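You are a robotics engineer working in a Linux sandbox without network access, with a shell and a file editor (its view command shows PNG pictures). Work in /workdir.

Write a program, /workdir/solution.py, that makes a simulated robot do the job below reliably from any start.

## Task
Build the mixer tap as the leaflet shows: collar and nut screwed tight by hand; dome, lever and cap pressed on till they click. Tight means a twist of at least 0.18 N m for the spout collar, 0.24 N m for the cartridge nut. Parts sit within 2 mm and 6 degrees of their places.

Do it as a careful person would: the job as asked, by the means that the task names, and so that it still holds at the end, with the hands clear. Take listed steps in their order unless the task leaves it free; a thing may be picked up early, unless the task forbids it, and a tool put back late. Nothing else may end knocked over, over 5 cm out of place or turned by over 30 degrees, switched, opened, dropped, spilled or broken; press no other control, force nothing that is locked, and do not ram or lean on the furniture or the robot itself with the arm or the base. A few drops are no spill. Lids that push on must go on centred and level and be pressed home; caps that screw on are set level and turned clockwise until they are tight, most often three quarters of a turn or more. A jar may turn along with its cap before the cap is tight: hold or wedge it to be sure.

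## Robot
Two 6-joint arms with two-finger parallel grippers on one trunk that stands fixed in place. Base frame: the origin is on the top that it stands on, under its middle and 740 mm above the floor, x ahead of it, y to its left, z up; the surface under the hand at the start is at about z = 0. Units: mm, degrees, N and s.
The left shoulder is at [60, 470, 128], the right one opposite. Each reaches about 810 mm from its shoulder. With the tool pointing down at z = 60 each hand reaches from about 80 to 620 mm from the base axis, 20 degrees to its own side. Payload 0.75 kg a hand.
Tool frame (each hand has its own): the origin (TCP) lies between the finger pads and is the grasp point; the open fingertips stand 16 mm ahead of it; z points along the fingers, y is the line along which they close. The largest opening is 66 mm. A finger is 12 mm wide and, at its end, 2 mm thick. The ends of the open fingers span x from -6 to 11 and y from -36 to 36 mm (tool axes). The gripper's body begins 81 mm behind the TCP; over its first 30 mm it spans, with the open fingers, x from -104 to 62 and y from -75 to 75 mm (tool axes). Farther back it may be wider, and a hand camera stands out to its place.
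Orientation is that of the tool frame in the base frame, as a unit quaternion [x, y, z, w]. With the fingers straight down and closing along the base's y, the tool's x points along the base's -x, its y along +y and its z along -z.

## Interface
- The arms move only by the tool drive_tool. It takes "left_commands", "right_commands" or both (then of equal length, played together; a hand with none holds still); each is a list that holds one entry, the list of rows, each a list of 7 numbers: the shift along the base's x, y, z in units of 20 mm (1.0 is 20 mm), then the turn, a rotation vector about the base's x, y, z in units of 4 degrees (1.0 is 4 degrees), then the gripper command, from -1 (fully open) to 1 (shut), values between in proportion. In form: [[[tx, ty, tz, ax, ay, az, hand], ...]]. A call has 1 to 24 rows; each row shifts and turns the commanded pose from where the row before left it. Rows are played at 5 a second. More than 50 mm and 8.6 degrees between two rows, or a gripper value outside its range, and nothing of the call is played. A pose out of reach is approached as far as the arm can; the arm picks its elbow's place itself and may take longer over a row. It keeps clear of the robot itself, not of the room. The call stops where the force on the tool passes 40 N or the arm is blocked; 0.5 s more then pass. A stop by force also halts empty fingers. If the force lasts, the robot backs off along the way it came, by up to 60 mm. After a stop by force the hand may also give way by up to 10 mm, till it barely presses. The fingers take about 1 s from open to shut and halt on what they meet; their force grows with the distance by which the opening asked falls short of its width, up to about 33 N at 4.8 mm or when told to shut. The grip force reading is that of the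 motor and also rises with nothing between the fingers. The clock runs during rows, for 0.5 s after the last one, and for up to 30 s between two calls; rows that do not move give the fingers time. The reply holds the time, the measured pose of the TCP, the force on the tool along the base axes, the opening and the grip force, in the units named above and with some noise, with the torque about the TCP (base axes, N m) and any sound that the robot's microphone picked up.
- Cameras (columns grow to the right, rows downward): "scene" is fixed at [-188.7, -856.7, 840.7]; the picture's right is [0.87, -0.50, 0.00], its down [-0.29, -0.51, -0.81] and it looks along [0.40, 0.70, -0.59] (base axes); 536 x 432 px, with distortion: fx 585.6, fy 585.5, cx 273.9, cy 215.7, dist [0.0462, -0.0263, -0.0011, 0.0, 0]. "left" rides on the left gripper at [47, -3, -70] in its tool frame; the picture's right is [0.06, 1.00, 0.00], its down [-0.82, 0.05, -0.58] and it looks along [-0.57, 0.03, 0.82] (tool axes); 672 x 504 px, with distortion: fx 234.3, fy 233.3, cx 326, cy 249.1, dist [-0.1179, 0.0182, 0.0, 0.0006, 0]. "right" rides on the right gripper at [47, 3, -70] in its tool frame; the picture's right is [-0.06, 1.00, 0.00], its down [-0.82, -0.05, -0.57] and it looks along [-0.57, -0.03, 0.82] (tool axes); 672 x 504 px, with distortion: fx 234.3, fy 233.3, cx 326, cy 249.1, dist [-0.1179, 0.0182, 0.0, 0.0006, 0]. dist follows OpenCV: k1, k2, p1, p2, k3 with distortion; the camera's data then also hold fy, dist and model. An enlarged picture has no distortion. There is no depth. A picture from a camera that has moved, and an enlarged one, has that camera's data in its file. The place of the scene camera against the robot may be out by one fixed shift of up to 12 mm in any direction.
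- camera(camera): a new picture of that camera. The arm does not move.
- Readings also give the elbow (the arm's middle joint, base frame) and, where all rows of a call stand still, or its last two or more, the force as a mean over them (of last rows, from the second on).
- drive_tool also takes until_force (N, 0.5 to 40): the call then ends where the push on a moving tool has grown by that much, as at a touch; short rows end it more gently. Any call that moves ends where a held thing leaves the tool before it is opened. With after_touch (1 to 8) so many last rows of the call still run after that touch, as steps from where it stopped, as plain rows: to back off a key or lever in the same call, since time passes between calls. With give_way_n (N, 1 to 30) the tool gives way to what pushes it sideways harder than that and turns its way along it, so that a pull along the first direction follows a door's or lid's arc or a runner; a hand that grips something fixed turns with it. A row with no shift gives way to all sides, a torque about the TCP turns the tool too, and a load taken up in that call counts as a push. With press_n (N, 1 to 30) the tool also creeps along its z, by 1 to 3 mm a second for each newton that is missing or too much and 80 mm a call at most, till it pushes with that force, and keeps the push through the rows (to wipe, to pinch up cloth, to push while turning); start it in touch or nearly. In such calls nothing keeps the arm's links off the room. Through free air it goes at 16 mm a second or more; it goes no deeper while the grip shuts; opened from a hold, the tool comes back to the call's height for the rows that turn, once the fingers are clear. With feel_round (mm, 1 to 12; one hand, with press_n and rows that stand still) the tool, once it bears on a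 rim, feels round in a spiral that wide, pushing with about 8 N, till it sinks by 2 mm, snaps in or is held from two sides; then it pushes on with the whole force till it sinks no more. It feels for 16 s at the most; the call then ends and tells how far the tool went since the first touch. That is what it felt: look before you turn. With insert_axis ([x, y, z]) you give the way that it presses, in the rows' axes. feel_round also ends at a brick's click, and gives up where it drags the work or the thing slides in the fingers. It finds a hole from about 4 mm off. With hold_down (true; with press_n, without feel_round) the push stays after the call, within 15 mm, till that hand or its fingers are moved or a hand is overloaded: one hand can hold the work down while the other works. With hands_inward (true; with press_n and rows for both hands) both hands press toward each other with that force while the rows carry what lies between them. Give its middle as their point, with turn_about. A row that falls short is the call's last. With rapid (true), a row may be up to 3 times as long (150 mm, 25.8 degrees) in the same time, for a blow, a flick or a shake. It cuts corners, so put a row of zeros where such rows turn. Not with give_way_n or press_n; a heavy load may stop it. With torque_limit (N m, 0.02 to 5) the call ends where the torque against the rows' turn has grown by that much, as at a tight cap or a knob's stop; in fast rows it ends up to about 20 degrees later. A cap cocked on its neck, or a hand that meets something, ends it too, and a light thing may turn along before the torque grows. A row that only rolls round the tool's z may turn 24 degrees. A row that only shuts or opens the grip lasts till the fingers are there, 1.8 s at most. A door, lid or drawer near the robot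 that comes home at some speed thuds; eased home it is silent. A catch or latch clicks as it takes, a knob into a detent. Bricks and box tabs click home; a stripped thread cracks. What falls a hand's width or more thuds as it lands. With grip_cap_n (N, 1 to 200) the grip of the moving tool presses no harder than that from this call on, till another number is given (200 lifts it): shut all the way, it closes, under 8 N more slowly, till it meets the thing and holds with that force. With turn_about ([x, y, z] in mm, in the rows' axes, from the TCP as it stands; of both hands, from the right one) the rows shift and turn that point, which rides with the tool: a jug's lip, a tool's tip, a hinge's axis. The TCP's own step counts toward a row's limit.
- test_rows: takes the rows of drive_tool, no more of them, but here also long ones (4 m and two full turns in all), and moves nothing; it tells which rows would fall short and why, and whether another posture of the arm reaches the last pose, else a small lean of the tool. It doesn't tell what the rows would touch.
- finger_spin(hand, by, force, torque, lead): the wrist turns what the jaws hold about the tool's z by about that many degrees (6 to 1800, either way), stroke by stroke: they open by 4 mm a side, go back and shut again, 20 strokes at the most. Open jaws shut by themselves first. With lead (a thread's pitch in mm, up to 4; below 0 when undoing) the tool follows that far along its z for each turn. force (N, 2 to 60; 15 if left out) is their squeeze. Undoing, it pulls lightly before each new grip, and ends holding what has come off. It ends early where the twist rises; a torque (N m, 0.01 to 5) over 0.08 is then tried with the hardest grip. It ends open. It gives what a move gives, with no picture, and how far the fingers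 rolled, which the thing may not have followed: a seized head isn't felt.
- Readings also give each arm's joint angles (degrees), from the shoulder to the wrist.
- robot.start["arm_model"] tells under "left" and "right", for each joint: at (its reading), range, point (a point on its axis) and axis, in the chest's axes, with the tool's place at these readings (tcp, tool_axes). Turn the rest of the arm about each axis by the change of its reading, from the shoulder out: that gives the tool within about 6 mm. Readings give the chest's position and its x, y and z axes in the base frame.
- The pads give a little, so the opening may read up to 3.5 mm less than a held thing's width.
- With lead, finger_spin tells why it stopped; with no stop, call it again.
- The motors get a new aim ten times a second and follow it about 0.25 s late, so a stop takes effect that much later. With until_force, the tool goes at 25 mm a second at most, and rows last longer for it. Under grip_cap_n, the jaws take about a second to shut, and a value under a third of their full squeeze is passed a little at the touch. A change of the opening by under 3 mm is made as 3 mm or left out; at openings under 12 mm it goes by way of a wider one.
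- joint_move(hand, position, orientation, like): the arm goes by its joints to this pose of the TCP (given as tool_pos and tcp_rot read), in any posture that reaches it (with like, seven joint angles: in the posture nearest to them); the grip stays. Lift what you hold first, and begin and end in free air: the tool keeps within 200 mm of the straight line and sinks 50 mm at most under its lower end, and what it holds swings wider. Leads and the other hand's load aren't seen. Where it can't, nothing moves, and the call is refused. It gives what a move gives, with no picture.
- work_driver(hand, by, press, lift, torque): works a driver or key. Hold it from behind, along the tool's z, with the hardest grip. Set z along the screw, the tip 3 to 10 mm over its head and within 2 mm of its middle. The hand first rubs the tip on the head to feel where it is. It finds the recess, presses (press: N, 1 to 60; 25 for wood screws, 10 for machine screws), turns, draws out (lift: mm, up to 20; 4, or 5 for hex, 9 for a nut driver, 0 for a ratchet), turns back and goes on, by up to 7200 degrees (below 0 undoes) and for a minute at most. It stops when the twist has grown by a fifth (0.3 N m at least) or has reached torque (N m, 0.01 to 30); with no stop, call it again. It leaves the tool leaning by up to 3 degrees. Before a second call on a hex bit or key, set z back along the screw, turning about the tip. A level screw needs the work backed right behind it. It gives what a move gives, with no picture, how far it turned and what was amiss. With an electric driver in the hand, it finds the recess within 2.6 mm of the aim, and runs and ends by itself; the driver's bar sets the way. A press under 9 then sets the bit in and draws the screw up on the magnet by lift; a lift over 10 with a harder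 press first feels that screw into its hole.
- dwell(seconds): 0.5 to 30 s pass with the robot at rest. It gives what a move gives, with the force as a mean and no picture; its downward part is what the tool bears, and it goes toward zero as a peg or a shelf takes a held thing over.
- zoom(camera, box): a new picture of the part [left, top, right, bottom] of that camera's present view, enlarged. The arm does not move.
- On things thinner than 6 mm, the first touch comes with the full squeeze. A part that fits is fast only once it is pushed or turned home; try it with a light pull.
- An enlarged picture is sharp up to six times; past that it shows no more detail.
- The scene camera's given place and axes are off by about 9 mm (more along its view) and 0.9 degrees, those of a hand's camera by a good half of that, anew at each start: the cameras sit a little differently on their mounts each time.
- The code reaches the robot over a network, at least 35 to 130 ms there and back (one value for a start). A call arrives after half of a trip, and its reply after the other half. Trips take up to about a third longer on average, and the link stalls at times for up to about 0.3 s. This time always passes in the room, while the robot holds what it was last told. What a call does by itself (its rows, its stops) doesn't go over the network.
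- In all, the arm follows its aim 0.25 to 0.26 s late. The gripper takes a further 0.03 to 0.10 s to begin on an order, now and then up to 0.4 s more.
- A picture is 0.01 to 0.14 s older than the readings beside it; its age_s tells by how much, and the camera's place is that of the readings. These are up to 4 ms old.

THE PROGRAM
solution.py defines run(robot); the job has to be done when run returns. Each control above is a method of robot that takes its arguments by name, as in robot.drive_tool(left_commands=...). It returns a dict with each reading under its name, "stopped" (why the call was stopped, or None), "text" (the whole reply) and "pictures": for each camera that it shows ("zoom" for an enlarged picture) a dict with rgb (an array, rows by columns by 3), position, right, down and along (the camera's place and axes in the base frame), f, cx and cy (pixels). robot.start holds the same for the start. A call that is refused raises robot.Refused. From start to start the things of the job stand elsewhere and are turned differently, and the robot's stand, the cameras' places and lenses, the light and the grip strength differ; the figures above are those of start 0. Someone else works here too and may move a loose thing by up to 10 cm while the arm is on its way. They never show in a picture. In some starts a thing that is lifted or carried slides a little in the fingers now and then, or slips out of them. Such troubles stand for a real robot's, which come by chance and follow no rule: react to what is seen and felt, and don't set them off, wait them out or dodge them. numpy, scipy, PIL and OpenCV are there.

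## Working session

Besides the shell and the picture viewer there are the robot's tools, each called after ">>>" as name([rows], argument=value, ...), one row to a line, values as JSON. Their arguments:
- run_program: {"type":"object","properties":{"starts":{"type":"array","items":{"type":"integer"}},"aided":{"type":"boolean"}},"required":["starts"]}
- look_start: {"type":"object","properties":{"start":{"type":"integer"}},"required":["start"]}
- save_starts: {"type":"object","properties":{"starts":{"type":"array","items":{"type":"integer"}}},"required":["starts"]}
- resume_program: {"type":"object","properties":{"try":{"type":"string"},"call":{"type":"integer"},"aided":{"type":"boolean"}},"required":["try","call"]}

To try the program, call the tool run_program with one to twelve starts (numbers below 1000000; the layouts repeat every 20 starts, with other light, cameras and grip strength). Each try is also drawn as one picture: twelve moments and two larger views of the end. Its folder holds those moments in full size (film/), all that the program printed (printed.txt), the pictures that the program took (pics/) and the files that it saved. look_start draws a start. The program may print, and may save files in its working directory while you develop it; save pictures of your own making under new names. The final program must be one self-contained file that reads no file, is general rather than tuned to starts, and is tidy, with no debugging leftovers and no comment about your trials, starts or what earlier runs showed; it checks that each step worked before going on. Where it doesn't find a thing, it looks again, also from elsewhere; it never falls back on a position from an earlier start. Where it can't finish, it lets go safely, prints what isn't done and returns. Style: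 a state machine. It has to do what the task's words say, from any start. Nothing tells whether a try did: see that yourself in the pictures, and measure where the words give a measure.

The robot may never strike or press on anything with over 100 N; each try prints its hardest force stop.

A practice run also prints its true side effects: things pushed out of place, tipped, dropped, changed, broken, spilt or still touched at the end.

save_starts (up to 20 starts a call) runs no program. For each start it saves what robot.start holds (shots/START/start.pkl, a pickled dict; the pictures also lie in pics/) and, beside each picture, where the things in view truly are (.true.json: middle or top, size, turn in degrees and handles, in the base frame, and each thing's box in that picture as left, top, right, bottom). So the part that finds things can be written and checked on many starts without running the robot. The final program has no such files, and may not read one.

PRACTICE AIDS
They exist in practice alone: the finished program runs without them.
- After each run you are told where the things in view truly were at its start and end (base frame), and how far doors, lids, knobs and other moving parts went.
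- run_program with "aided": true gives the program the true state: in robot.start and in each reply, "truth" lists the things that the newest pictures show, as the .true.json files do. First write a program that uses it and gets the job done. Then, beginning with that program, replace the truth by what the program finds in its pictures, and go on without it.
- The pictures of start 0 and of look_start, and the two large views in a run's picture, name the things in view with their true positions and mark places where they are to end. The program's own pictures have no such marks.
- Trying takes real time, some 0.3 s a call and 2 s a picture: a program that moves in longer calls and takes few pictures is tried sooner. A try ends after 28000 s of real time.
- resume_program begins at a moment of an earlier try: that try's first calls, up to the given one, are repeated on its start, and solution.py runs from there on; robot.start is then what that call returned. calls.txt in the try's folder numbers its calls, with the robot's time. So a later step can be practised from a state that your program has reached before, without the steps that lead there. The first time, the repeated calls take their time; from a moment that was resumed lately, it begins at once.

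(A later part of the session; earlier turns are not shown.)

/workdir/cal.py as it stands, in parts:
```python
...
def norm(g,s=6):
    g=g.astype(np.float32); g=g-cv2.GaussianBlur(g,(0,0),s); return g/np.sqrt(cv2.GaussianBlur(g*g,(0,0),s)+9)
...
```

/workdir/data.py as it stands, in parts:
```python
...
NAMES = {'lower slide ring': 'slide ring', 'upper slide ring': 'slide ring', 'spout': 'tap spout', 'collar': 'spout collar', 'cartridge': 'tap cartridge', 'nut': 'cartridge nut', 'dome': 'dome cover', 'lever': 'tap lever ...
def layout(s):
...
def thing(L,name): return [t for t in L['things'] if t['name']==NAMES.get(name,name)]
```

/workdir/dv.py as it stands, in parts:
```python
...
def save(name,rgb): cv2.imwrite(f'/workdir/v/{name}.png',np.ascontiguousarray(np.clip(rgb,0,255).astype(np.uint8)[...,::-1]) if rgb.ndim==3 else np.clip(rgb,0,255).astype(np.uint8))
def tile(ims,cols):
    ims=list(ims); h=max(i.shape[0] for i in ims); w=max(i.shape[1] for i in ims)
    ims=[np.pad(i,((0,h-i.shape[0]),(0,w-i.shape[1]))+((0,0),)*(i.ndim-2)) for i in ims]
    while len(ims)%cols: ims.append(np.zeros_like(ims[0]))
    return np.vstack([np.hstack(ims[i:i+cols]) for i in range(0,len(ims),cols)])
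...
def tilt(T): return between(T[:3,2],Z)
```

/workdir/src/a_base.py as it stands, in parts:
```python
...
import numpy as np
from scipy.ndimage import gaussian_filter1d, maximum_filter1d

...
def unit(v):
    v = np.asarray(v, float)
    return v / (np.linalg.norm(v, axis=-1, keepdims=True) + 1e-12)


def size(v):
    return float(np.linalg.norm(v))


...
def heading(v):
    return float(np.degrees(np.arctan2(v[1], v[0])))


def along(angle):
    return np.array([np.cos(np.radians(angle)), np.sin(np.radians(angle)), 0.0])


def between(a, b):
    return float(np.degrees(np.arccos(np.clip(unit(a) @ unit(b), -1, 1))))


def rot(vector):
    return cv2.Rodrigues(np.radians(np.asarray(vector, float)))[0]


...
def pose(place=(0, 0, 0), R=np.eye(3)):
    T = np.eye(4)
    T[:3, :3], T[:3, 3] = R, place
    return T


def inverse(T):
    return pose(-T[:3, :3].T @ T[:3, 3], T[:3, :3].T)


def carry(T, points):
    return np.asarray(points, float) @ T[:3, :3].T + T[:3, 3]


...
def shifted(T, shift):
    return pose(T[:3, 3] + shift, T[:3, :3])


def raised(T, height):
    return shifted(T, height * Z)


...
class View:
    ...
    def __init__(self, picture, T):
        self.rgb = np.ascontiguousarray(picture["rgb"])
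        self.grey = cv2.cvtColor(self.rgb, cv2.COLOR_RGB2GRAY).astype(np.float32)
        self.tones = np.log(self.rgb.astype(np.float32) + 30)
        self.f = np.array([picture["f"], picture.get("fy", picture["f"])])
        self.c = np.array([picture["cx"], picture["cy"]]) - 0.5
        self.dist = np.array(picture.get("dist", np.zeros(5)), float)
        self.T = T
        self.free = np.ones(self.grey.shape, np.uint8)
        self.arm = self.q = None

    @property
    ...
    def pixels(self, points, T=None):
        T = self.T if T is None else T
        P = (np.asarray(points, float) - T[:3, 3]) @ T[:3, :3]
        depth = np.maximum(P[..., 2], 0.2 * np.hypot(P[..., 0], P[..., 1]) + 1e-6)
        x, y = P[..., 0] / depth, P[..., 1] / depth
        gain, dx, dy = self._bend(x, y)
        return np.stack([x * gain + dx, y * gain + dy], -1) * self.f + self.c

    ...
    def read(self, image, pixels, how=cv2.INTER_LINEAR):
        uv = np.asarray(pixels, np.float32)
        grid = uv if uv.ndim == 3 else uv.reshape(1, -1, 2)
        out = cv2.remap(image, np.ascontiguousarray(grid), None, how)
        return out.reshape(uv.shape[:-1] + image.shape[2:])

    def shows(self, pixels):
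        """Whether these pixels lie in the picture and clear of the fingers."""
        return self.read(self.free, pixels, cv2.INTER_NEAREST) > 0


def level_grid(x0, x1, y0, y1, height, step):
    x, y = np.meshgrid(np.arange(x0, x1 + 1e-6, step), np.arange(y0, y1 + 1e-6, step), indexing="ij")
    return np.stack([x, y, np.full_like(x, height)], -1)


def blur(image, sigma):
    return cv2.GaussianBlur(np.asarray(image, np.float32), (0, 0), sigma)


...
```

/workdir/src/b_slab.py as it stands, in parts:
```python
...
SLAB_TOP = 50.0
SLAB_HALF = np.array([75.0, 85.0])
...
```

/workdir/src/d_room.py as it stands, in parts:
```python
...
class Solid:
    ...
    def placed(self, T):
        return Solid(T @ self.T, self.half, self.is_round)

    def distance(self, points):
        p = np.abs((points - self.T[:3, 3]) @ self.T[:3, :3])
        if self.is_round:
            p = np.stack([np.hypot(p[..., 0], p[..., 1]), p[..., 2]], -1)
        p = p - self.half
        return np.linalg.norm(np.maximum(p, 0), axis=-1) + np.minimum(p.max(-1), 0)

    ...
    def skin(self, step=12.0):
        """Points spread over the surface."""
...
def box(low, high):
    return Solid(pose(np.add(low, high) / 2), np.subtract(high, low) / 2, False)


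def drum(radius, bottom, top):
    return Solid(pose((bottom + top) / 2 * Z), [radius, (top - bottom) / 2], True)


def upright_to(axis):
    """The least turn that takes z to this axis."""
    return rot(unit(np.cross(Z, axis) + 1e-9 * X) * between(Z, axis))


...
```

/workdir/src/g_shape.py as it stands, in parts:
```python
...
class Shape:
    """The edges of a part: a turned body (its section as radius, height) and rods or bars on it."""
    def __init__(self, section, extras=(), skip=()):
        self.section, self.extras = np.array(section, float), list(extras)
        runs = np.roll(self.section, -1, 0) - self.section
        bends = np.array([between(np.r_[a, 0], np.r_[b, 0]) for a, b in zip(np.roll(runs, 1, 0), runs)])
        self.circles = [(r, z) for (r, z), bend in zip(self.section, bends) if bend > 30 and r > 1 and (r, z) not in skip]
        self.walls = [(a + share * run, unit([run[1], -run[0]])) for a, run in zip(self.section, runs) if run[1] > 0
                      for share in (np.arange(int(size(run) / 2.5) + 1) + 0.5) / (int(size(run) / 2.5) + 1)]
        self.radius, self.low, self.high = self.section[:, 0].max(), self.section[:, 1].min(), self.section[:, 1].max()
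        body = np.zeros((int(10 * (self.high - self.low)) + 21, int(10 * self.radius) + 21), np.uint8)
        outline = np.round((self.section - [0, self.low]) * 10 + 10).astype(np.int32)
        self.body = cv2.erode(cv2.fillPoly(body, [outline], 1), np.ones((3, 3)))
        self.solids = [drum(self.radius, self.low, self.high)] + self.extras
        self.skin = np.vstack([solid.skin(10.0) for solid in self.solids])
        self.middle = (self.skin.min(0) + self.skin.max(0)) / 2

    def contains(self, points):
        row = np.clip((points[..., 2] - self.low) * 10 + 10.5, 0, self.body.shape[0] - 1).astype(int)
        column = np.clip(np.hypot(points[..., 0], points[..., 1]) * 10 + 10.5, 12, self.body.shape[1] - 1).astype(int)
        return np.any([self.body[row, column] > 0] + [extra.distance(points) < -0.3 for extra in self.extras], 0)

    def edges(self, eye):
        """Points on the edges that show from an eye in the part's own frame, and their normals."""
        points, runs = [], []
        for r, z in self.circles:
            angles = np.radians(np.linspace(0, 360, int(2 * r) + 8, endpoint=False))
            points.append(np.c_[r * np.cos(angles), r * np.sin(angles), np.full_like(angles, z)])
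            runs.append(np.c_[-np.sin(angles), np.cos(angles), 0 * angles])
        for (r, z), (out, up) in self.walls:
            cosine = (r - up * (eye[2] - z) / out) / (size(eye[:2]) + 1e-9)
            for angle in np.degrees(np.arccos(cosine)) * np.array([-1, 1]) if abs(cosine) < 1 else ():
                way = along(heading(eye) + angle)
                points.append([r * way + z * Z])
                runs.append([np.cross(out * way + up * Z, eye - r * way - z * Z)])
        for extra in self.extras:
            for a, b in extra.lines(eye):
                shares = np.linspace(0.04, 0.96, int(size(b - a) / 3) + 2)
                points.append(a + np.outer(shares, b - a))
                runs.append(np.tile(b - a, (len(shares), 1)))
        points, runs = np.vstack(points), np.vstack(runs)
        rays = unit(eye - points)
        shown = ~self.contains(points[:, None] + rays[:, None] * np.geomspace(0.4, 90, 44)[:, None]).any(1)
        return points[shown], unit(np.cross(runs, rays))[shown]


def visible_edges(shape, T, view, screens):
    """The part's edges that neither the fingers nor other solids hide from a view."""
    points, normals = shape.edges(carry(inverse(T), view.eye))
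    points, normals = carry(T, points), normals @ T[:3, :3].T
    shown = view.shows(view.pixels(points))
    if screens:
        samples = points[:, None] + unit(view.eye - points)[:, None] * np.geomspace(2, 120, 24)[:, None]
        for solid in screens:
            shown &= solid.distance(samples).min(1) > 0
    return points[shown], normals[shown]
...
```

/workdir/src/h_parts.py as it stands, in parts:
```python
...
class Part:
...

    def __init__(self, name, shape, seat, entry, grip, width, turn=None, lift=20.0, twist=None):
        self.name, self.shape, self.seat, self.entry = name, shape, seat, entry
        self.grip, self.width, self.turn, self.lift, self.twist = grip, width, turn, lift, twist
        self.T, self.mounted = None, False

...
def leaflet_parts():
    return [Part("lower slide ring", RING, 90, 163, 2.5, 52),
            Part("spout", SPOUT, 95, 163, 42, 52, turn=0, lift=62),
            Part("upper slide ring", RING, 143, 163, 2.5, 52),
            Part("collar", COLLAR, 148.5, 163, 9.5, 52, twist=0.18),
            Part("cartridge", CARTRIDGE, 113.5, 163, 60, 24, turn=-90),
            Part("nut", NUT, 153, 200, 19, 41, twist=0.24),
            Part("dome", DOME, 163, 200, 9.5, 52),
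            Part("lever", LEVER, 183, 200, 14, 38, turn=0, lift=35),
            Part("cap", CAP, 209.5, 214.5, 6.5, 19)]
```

View /workdir/v/m.png

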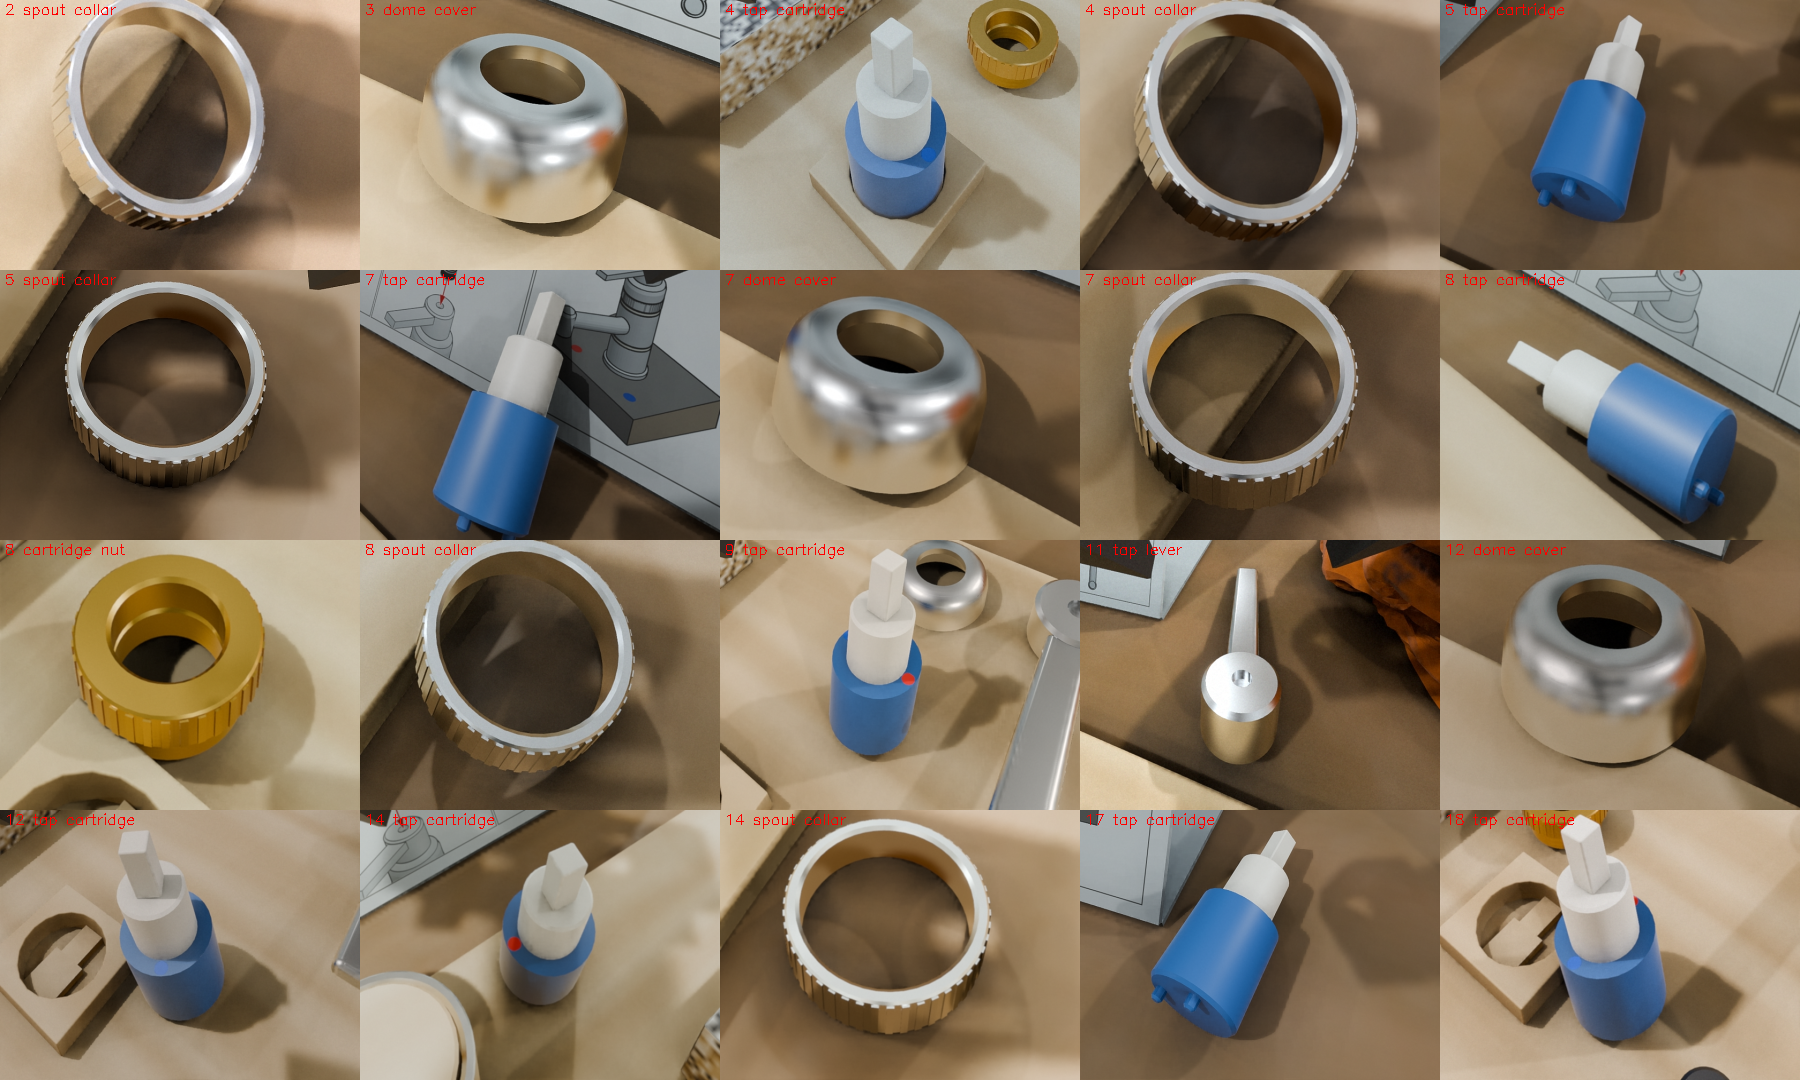

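```bash
cd /workdir && cat > t21.py <<'E'
exec(open('/workdir/data.py').read())
ims=[]
g=level_grid(-260,300,-400,400,26,1.6)
for s in map(int,sys.argv[1:]):
    L=layout(s); V=L['over']+L['survey']
    W=[];C=[]
    for v in V:
        px=v.pixels(g); a,b=np.gradient(px,axis=0),np.gradient(px,axis=1)
        res=np.sqrt(np.abs(a[...,0]*b[...,1]-a[...,1]*b[...,0]))/1.6*v.shows(px)*unit(v.eye-g)[...,2]**2
        sl=v.pixels(level_grid(-70,70,-80,80,50,3)); ok=v.shows(sl)
        v.white=np.median(v.read(v.tones,sl)[ok],0) if ok.mean()>.3 else None
        W.append(res)
    for v in V:
        w=np.median([u.white for u in V if u.hand==v.hand and u.white is not None],0)
        C.append(v.read(v.tones,v.pixels(g))-w)
    W=np.array(W);C=np.array(C); k=np.argsort(-W,0)[:3]
    c=np.take_along_axis(C,k[...,None],0); m=np.median(c,0)
    ims.append(np.clip(np.exp(m)*110-30,0,255)[::-1,::-1].astype(np.uint8))
    wm=np.median(c[...,0]-c[...,2],0)
    ims.append(cv2.applyColorMap(np.uint8(np.clip((wm+.3)*170,0,255)),cv2.COLORMAP_TURBO)[::-1,::-1,::-1])
save('m',tile(ims,4))
E
python t21.py 2 5 7 11 12 17
```

```text
(no output)
```

View /workdir/v/m.png

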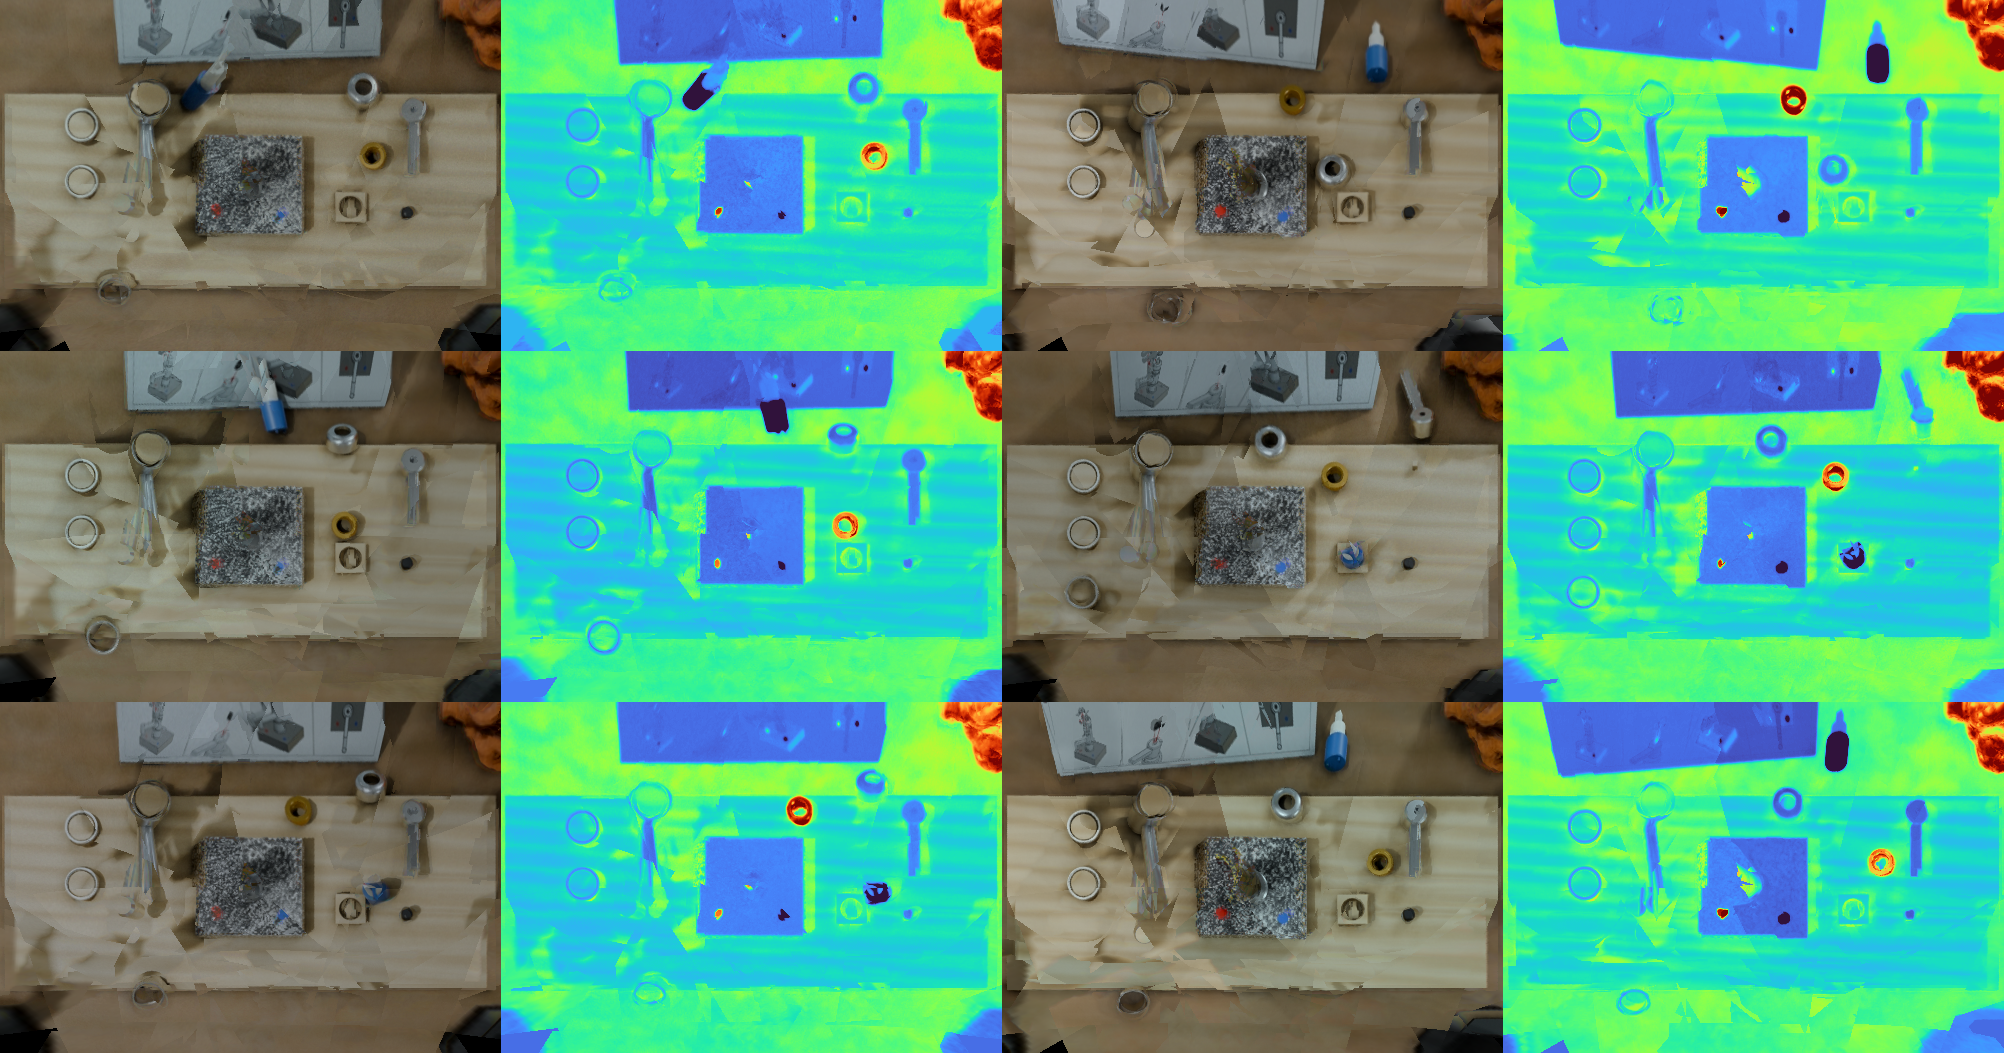

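```bash
cd /workdir && cat > src/i_search.py <<'E'


# ---------------------------------------------------------------- searching the table

def directions(step, widest):
    """Unit vectors about step degrees apart that lean from z by no more than widest."""
    return [rot(tilt * along(turn)) @ Z for tilt in np.arange(0, widest + 1e-6, step)
            for turn in np.linspace(0, 360, max(1, round(360 * np.sin(np.radians(tilt)) / step)), endpoint=False)]


def warmth(view, pixels):
    """How much redder than the grey slab the picture is: wood has about 0.4."""
    tones = view.read(view.tones, pixels)
    return tones[..., 0] - tones[..., 2] - view.arm.white


def unhidden(eye, points, screens):
    samples = points[..., None, :] + (eye - points)[..., None, :] * np.linspace(0.03, 0.9, 22)[:, None]
    return np.all([solid.distance(samples).min(-1) > 0 for solid in screens], 0)


class Search:
    """Pictures laid flat on the table, in which the parts' outlines are looked for tile by tile."""

    CELL, TILE, LEVEL, RIM = 1.5, 30, 24.0, 90

    def __init__(self, views, screens):
        self.views, self.screens = views, screens
        self.grid = level_grid(-420, 465, -585, 585, self.LEVEL, self.CELL)
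        self.corners = np.argwhere(np.ones((np.array(self.grid.shape[:2]) - 2 * self.RIM) // self.TILE)) * self.TILE + self.RIM
        self.fields, self.warmths, self.worths = (np.array(column) for column in zip(*map(self._lay_flat, views)))
        best = np.argsort(-self.worths, 0)[:3]
        self.warmth = np.median(np.take_along_axis(self.warmths, best, 0), 0)
        self.covered = np.take_along_axis(self.worths, best, 0)[min(1, len(views) - 1)] > 0

    def _lay_flat(self, view):
        """The sharp edges (as strength and doubled angle), the warmth and the worth of each cell."""
        pixels = view.pixels(self.grid)
        tones, shown = view.read(view.tones, pixels), view.shows(pixels)
        (fine, broad) = (cv2.Sobel(image, -1, 0, 1) / 8 + 1j * cv2.Sobel(image, -1, 1, 0) / 8
                         for image in (tones, blur(tones, 2.0)))
        sharp = np.maximum(np.linalg.norm(fine, axis=-1) - np.linalg.norm(broad, axis=-1), 0) * shown
        doubled = np.square(fine).sum(-1)
        field = doubled / (np.abs(doubled) + 1e-9) * sharp / (sharp + 0.02)
        rough, a, b = self.grid[::5, ::5], *np.gradient(pixels[::5, ::5], axis=(0, 1))
        worth = np.sqrt(np.abs(a[..., 0] * b[..., 1] - a[..., 1] * b[..., 0])) * unit(view.eye - rough)[..., 2]
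        worth = cv2.resize(worth * unhidden(view.eye, rough, self.screens + view.screens), shown.shape[::-1]) * shown
        return blur(np.stack([field.real, field.imag], -1), 0.7), warmth(view, pixels), worth.astype(np.float32)

    def _tinted(self, tint):
        """The cells that stand out from the wood as a part of this tint does."""
        wood = cv2.medianBlur(np.uint8(np.clip(self.warmth * 200, 0, 255)), 51) / 200
        return self.covered & {"blue": self.warmth < -0.35, "brass": self.warmth > wood + 0.3,
                               "grey": (self.warmth < 0.72 * wood - 0.01) & (self.warmth > -0.35)}[tint]

    def views_of(self, place, most=3):
        i, j = np.round((place[:2] - self.grid[0, 0, :2]) / self.CELL).astype(int)
        worths = self.worths[:, max(0, i - 24):i + 25:4, max(0, j - 24):j + 25:4].reshape(len(self.views), -1)
        worths = worths.mean(1) * (worths > 0).mean(1) ** 4
        chosen = []
        while len(chosen) < most and worths.max() > 0.5:
            chosen.append(worths.argmax())
            worths = worths * [min(1, between(view.eye - place, self.views[chosen[-1]].eye - place) / 15) for view in self.views]
        return chosen

    def _slide(self, shape, T, index, margin):
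        """How well an outline agrees with one picture, for each shift over a tile and a margin."""
        eye = self.views[index].eye
        points, normals = shape.sketch(carry(inverse(T), eye))
        points, normals = carry(T, points), normals @ T[:3, :3].T
        flat = eye + (points - eye) * ((self.LEVEL - eye[2]) / (points[:, 2:] - eye[2]))
        span = self.TILE + 2 * margin
        cells = np.round((flat[:, :2] - self.grid[0, 0, :2]) / self.CELL).astype(int) - span // 2
        cells = np.clip(cells, 0, np.array(self.grid.shape[:2]) - span)
        angles = 2 * np.arctan2(normals[:, 1], normals[:, 0])
        windows = sliding_window_view(self.fields[index], (span, span), (0, 1))[cells[:, 0], cells[:, 1]]
        return np.tensordot(np.c_[np.cos(angles), np.sin(angles)].astype(np.float32), windows, 2) / len(points)

    def _in_tile(self, shape, middle, chosen, axes):
        """The best score of a turned body in one tile, and its pose."""
        best, margin, lifts = (-1.0, None), 12, np.arange(-13.5, 14, 2.25)
        for axis in axes:
            R = upright_to(axis)
            T = pose(middle * [1, 1, 0] - R @ shape.core, R)
            T = raised(T, 12.5 - carry(T, shape.hull)[:, 2].min())
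            total = np.zeros((len(lifts), self.TILE, self.TILE))
            for index in chosen:
                ray = carry(T, shape.core) - self.views[index].eye
                cells = np.clip(np.round(np.outer(lifts, ray[:2] / -ray[2]) / self.CELL), -margin, margin).astype(int) + margin
                total += sliding_window_view(self._slide(shape, T, index, margin), total.shape[1:])[cells[:, 0], cells[:, 1]]
            k, i, j = np.unravel_index(total.argmax(), total.shape)
            if total.max() / len(chosen) > best[0]:
                best = total.max() / len(chosen), shifted(T, np.r_[(np.array([i, j]) - self.TILE // 2) * self.CELL, lifts[k]])
        return best

    def candidates(self, part, axes, taken):
        """Scores and poses for a part's turned body, best first, away from the solids that are taken."""
        tinted = self._tinted(part.tint)
        for solid in taken:
            tinted[tinted] = solid.distance(self.grid[tinted]) > 3
        near = cv2.blur(tinted.astype(np.float32), (41, 41)) * (41 * self.CELL) ** 2
        found = []
        for i, j in self.corners:
            middle = self.grid[i + self.TILE // 2, j + self.TILE // 2]
            chosen = self.views_of(middle) if near[i:i + self.TILE, j:j + self.TILE].max() > 80 else []
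            if len(chosen) > 1:
                found.append(self._in_tile(part.shape.turned, middle, chosen, axes))
        return sorted(found, key=lambda one: -one[0])
E
python - <<'E'
import re
p='/workdir/src/a_base.py'; s=open(p).read()
s=s.replace("from scipy.ndimage","from numpy.lib.stride_tricks import sliding_window_view\nfrom scipy.ndimage")
s=s.replace("        self.arm = self.q = None\n","        self.arm, self.q, self.screens = None, None, []\n")
open(p,'w').write(s)
p='/workdir/src/g_shape.py'; s=open(p).read()
s=s.replace("""        self.middle = (self.skin.min(0) + self.skin.max(0)) / 2
""","""        self.middle = (self.skin.min(0) + self.skin.max(0)) / 2
        self.core = (self.low + self.high) / 2 * Z
        self.hull = np.array([r * along(angle) + z * Z for r, z in self.section for angle in range(0, 360, 20)])
        self.turned = Shape(section, skip=skip) if extras else self
        self.sketches = {}
""")
s=s.replace("""        return points[shown], unit(np.cross(runs, rays))[shown]
""","""        return points[shown], unit(np.cross(runs, rays))[shown]

    def sketch(self, eye):
        \"\"\"Fewer and rougher edges of a turned body, which are kept for eyes at the same angle to it.\"\"\"
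        angle = 3 * round(between(eye - self.core, Z) / 3)
        if angle not in self.sketches:
            points, normals = self.edges(self.core + 350 * rot(angle * Y) @ Z)
            some = np.linspace(0, len(points) - 1, min(90, len(points))).astype(int)
            self.sketches[angle] = points[some], normals[some]
        R = rot(heading(eye) * Z)
        return [vectors @ R.T for vectors in self.sketches[angle]]
""")
open(p,'w').write(s)
p='/workdir/src/h_parts.py'; s=open(p).read()
s=s.replace("turn=None, lift=20.0, twist=None):","turn=None, lift=20.0, twist=None, tint=\"grey\"):")
s=s.replace("        self.T, self.mounted = None, False","        self.tint, self.T, self.mounted = tint, None, False")
s=s.replace("24, turn=-90)","24, turn=-90, tint=\"blue\")").replace("twist=0.24)","twist=0.24, tint=\"brass\")").replace("LEVER, 183,","LEVER, 183.5,").replace("CAP, 209.5,","CAP, 210,")
open(p,'w').write(s)
E
cat >> data.py <<'E'
class A: pass
def prep(L):
    V=L['over']+L['survey']; arms={}
    for h in ('left','right'):
        a=A(); w=[]
        for v in L['survey']:
            if v.hand==h:
                sl=v.pixels(level_grid(-70,70,-80,80,50,3)); t=v.read(v.tones,sl)[v.shows(sl)]; w.append(np.median(t[:,0]-t[:,2]))
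        a.white=np.median(w); arms[h]=a
    for v in V+[x for c in L['close'].values() for y in c for x in y[:2]]: v.arm=arms[v.hand]
    t=thing(L,'mixer tap leaflet')[0]; R = rot((t['yaw'] + 90) * Z)
    foot = pose(t['c'] * [1, 1, 0] - 96.5 * R[:, 0], R @ rot(36 * Y))
    L['leaflet']=box([0, -215, -60], [100, 215, 335]).placed(foot); L['foot']=foot
    L['fixed']=[box([*-SLAB_HALF, 0], [*SLAB_HALF, SLAB_TOP]),drum(26,50,163)]
    return V
E
cat > t22.py <<'E'
exec(open('/workdir/data.py').read())
for s in map(int,sys.argv[1:]):
    L=layout(s); V=prep(L); t=time.time(); S=Search(V,L['fixed']); print('layout',s,round(time.time()-t,1))
    for p in leaflet_parts()[1:]:
        t=time.time(); c=S.candidates(p,directions(12.5,100 if p.tint=='blue' else 25),L['fixed']+[L['leaflet']])
        ts=thing(L,p.name); d=lambda T:min(size(carry(T,p.shape.core)-t['c']) for t in ts)
        print(f'  {p.name:17s} {time.time()-t:4.1f}s {len(c):3d}',' '.join(f'{sc:.2f}({T[0,3]:.0f},{T[1,3]:.0f},{T[2,3]:.0f} t{tilt(T):.0f} d{d(T):.0f})' for sc,T in c[:5]))
E
python t22.py 2 5
```

```text
layout 2 9.8
  spout             35.5s 158 0.50(122,171,8 t0 d78) 0.49(118,173,22 t0 d73) 0.33(99,272,26 t25 d110) 0.32(117,190,30 t25 d72) 0.28(12,269,20 t13 d110)
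  upper slide ring  33.3s 158 0.72(99,269,25 t13 d2) 0.72(98,270,26 t0 d3) 0.71(9,270,24 t0 d1) 0.71(10,269,24 t0 d2) 0.51(-165,218,21 t25 d184)
  collar            29.1s 158 0.68(10,269,13 t0 d183) 0.68(12,271,14 t13 d183) 0.67(103,271,16 t13 d272) 0.67(102,269,13 t0 d272) 0.48(-162,216,12 t25 d2)
  cartridge         15.4s   8 0.45(144,91,12 t13 d10) 0.27(137,102,20 t25 d10) 0.25(136,93,30 t100 d34) 0.23(119,125,21 t13 d60) 0.20(154,23,14 t50 d66)
  nut                7.2s  31 0.61(50,-196,13 t0 d1) 0.24(148,87,30 t13 d299) 0.21(116,-263,21 t13 d97) 0.21(205,-397,24 t25 d249) 0.21(226,-391,8 t25 d258)
  dome              41.7s 158 0.52(10,269,23 t25 d472) 0.51(99,270,27 t13 d452) 0.51(154,-181,19 t0 d8) 0.50(159,-180,10 t0 d2) 0.48(11,270,14 t25 d472)
  lever             54.7s 158 0.45(14,267,3 t13 d533) 0.44(107,274,7 t25 d532) 0.44(14,273,5 t13 d536) 0.44(107,266,7 t25 d529) 0.40(57,-195,12 t25 d71)
  cap               22.0s 158 0.64(-40,-250,24 t0 d3) 0.39(165,-176,16 t25 d216) 0.39(161,-182,25 t25 d210) 0.35(47,-194,17 t13 d104) 0.30(167,-183,19 t25 d216)
layout 5 11.1
  spout             50.9s 171 0.56(120,171,10 t0 d76) 0.52(118,174,22 t0 d73) 0.42(105,270,10 t25 d113) 0.35(109,269,12 t25 d113) 0.30(117,190,28 t25 d72)
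  upper slide ring  44.2s 171 0.75(99,270,25 t13 d1) 0.74(10,270,24 t0 d1) 0.74(100,269,24 t0 d2) 0.73(10,269,26 t0 d2) 0.69(-200,134,13 t0 d250)
  collar            32.3s 171 0.72(102,269,16 t13 d329) 0.70(9,269,15 t0 d248) 0.69(12,271,16 t13 d250) 0.66(104,269,10 t0 d331) 0.62(-201,134,1 t0 d3)
  cartridge         14.0s  12 0.46(185,-198,23 t100 d7) 0.42(175,-198,30 t100 d19) 0.30(140,-266,8 t38 d125) 0.20(178,-204,15 t38 d70) 0.20(201,-144,32 t87 d36)
  nut                3.8s  27 0.57(140,-64,13 t0 d1) 0.44(9,275,9 t13 d362) 0.44(14,267,7 t13 d356) 0.21(218,-404,9 t13 d351) 0.20(213,-400,16 t13 d346)
  dome              21.6s 171 0.54(98,269,29 t13 d401) 0.52(10,271,28 t25 d397) 0.51(105,271,16 t13 d405) 0.50(6,269,25 t13 d399) 0.47(28,-129,13 t0 d1)
  lever             20.7s 171 0.49(107,266,7 t25 d529) 0.47(108,270,7 t25 d531) 0.44(12,273,12 t25 d533) 0.44(13,276,9 t25 d536) 0.38(147,-60,7 t25 d208)
  cap               17.6s 171 0.64(-40,-251,24 t13 d2) 0.37(28,-130,30 t25 d136) 0.34(36,-122,14 t25 d147) 0.34(140,-67,28 t25 d255) 0.30(191,-192,10 t25 d237)
```

```bash
cd /workdir && cat > t23.py <<'E'
exec(open('/workdir/data.py').read())
ims=[]
for s in map(int,sys.argv[1:]):
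    L=layout(s); V=prep(L); t=time.time(); S=Search(V,L['fixed']+[L['leaflet']]); print('layout',s,round(time.time()-t,1))
    im=np.stack([S._tinted('brass'),S._tinted('grey'),S._tinted('blue')],-1)*200+S.covered[...,None]*50
    ims.append(im[::-1,::-1].astype(np.uint8))
save('m',tile(ims,2))
E
python t23.py 2 5 8 17
```

```text
layout 2 10.5
layout 5 10.4
layout 8 9.8
layout 17 9.8
```

View /workdir/v/m.png

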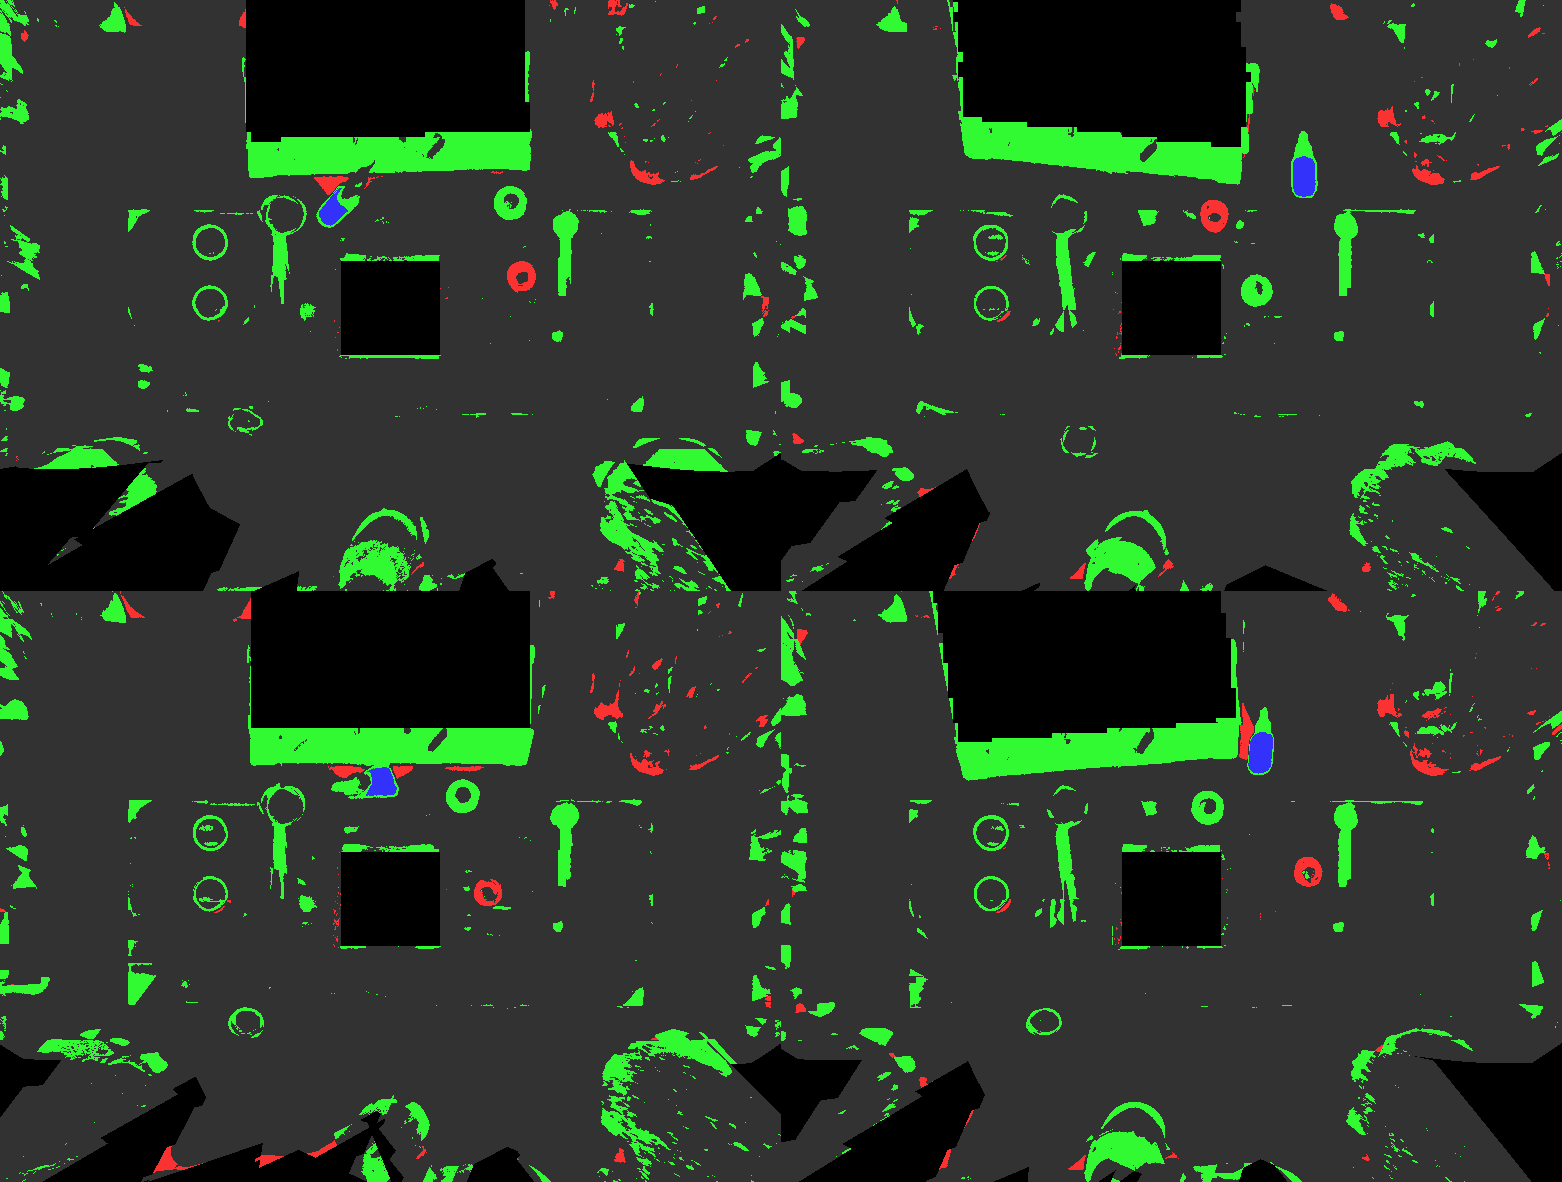

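```bash
cd /workdir && cat > src/i_search.py <<'E'


# ---------------------------------------------------------------- searching the table

def directions(step, widest):
    """Unit vectors about step degrees apart that lean from z by no more than widest."""
    return [rot(tilt * along(turn)) @ Z for tilt in np.arange(0, widest + 1e-6, step)
            for turn in np.linspace(0, 360, max(1, round(360 * np.sin(np.radians(tilt)) / step)), endpoint=False)]


def warmth(view, pixels):
    """How much redder than the grey slab the picture is: wood has about 0.4."""
    tones = view.read(view.tones, pixels)
    return tones[..., 0] - tones[..., 2] - view.arm.white


def unhidden(eye, points, screens):
    samples = points[..., None, :] + (eye - points)[..., None, :] * np.linspace(0.0, 0.9, 22)[:, None]
    return np.all([solid.distance(samples).min(-1) > 0 for solid in screens], 0)


class Search:
    """Pictures laid flat on the table, in which the parts' outlines are looked for tile by tile."""

    CELL, TILE, LEVEL, RIM = 1.5, 30, 24.0, 60

    def __init__(self, views, screens):
        self.views, self.screens = views, screens
        self.grid = level_grid(-360, 405, -540, 540, self.LEVEL, self.CELL)
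        tiles = (np.array(self.grid.shape[:2]) - 2 * self.RIM) // self.TILE
        self.corners = np.argwhere(np.ones(tiles)) * self.TILE + self.RIM
        self.fields, curls, warmths, self.worths = (np.array(column) for column in zip(*map(self._lay_flat, views)))
        best = np.argsort(-self.worths, 0)[:3]
        covered = np.take_along_axis(self.worths, best, 0)[1] > 0
        self.curl, self.warmth = (np.median(np.take_along_axis(maps, best, 0), 0) * covered for maps in (curls, warmths))

    def _lay_flat(self, view):
        """For each cell: its edge (strength and doubled angle), the curved edges near it, its warmth and its worth."""
        pixels = view.pixels(self.grid)
        tones, shown = view.read(view.tones, pixels), view.shows(pixels)
        fine, broad = (cv2.Sobel(image, -1, 0, 1) / 8 + 1j * cv2.Sobel(image, -1, 1, 0) / 8
                       for image in (tones, blur(tones, 2.0)))
        sharp = np.maximum(np.linalg.norm(fine, axis=-1) - np.linalg.norm(broad, axis=-1), 0)
        rough, down, across = self.grid[::5, ::5], *np.gradient(pixels[::5, ::5], axis=(0, 1))
        worth = np.sqrt(np.abs(down[..., 0] * across[..., 1] - down[..., 1] * across[..., 0]))
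        worth *= unit(view.eye - rough)[..., 2] * unhidden(view.eye, rough, self.screens + view.screens)
        worth = cv2.resize(worth.astype(np.float32), shown.shape[::-1]) * shown
        doubled = np.square(fine).sum(-1)
        field = doubled / (np.abs(doubled) + 1e-9) * sharp / (sharp + 0.02) * (worth > 0)
        strong = field * (np.abs(field) > 0.45)
        curl = blur(np.abs(strong), 12) - np.hypot(blur(strong.real, 12), blur(strong.imag, 12))
        return (blur(field.real, 0.7) + 1j * blur(field.imag, 0.7)).astype(np.complex64), curl, warmth(view, pixels), worth

    def views_of(self, place, most=3):
        """The numbers of the pictures that show a place best, from different sides."""
        i, j = np.round((place[:2] - self.grid[0, 0, :2]) / self.CELL).astype(int)
        worths = self.worths[:, max(0, i - 24):i + 25:4, max(0, j - 24):j + 25:4].reshape(len(self.views), -1)
        worths = worths.mean(1) * (worths > 0).mean(1) ** 4
        chosen = []
        while len(chosen) < most and worths.max() > 0.5:
            chosen.append(worths.argmax())
            worths = worths * [min(1, between(view.eye - place, self.views[chosen[-1]].eye - place) / 15)
                               for view in self.views]
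        return chosen

    def _slide(self, shape, T, index, margin):
        """How well an outline agrees with one picture, for each shift over a tile and a margin."""
        eye, span = self.views[index].eye, self.TILE + 2 * margin
        points, normals = shape.sketch(carry(inverse(T), eye))
        points, normals = carry(T, points), normals @ T[:3, :3].T
        flat = eye + (points - eye) * ((self.LEVEL - eye[2]) / (points[:, 2:] - eye[2]))
        cells = np.round((flat[:, :2] - self.grid[0, 0, :2]) / self.CELL).astype(int) - span // 2
        cells = np.clip(cells, 0, np.array(self.grid.shape[:2]) - span)
        windows = sliding_window_view(self.fields[index], (span, span))[cells[:, 0], cells[:, 1]]
        turns = np.exp(-2j * np.arctan2(normals[:, 1], normals[:, 0])).astype(np.complex64)
        return np.tensordot(turns, windows, 1).real / len(points)

    def _in_tile(self, shape, middle, chosen, axes):
        """The best score of a turned body in one tile, and its pose."""
        best, margin, lifts = (-1.0, None), 10, np.arange(-13.5, 14, 2.25)
        for axis in axes:
            R = upright_to(axis)
            T = pose(middle * [1, 1, 0] - R @ shape.core, R)
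            T = raised(T, 12.5 - carry(T, shape.hull)[:, 2].min())
            total = np.zeros((len(lifts), self.TILE, self.TILE), np.float32)
            for index in chosen:
                ray = carry(T, shape.core) - self.views[index].eye
                cells = np.clip(np.round(np.outer(lifts, ray[:2] / -ray[2]) / self.CELL), -margin, margin).astype(int)
                slid = sliding_window_view(self._slide(shape, T, index, margin), total.shape[1:])
                total += slid[cells[:, 0] + margin, cells[:, 1] + margin] / len(chosen)
            if total.max() > best[0]:
                k, *cell = np.unravel_index(total.argmax(), total.shape)
                best = total.max(), shifted(T, np.r_[(np.array(cell) - self.TILE // 2) * self.CELL, lifts[k]])
        return best

    def candidates(self, part, axes, taken, most=40):
        """Scores and poses for a part's turned body, best first, away from the solids that are taken."""
        promise = {"grey": self.curl, "blue": blur(self.warmth < -0.4, 10), "brass": blur(self.warmth > 0.75, 10)}[part.tint]
        promise = promise[::3, ::3] * np.all([solid.distance(self.grid[::3, ::3]) > 0 for solid in taken], 0)
        tiles = sorted(((promise[i // 3:(i + self.TILE) // 3, j // 3:(j + self.TILE) // 3].max(), i, j)
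                        for i, j in self.corners), reverse=True)
        found = []
        for value, i, j in tiles[:most]:
            middle = self.grid[i + self.TILE // 2, j + self.TILE // 2]
            chosen = self.views_of(middle)
            if len(chosen) > 1 and value > (0.002 if part.tint == "grey" else 0.08):
                found.append(self._in_tile(part.shape.turned, middle, chosen, axes))
        return sorted(found, key=lambda one: -one[0])
E
cat > t23.py <<'E'
exec(open('/workdir/data.py').read())
ims=[]
for s in map(int,sys.argv[1:]):
    L=layout(s); V=prep(L); t=time.time(); S=Search(V,L['fixed']+[L['leaflet']]); print('layout',s,round(time.time()-t,1))
    ims.append(cv2.applyColorMap(np.uint8(np.clip(np.sqrt(np.maximum(S.curl,0))*700,0,255)),cv2.COLORMAP_TURBO)[::-1,::-1,::-1])
    t=time.time(); c=S.candidates(leaflet_parts()[3],directions(12.5,25),L['fixed']); print(time.time()-t)
    vals=sorted([S.curl[i:i+30,j:j+30].max() for i,j in S.corners],reverse=True)
    for t in L['things']:
        if t['name'] in NAMES.values():
            i,j=np.round((t['c'][:2]-S.grid[0,0,:2])/1.5).astype(int); i=(i-60)//30*30+60; j=(j-60)//30*30+60; v=S.curl[i:i+30,j:j+30].max(); print(t['name'],round(v,3),vals.index(v),end='; ')
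    print()
save('m',tile(ims,2))
E
python t23.py 2 5 8 17
```

```text
layout 2 9.5
3.0896756649017334
slide ring 0.306 17; tap spout 0.222 45; slide ring 0.293 20; tap cartridge 0.259 34; spout collar 0.212 53; cartridge nut 0.348 13; dome cover 0.353 11; tap lever 0.214 51; lever cap 0.187 67; 
layout 5 9.5
3.0600132942199707
slide ring 0.276 26; tap spout 0.227 47; slide ring 0.29 20; tap cartridge 0.114 106; spout collar 0.281 23; cartridge nut 0.367 9; dome cover 0.379 5; tap lever 0.107 111; lever cap 0.14 81; 
layout 8 9.3
3.201590061187744
slide ring 0.305 15; tap spout 0.212 48; slide ring 0.305 14; tap cartridge 0.264 30; spout collar 0.27 26; cartridge nut 0.358 6; dome cover 0.356 7; tap lever 0.119 95; lever cap 0.15 73; 
layout 17 9.1
3.0990750789642334
slide ring 0.264 31; tap spout 0.224 48; slide ring 0.308 17; tap cartridge 0.152 79; spout collar 0.287 26; cartridge nut 0.346 14; dome cover 0.394 7; tap lever 0.262 32; lever cap 0.137 93; 
```

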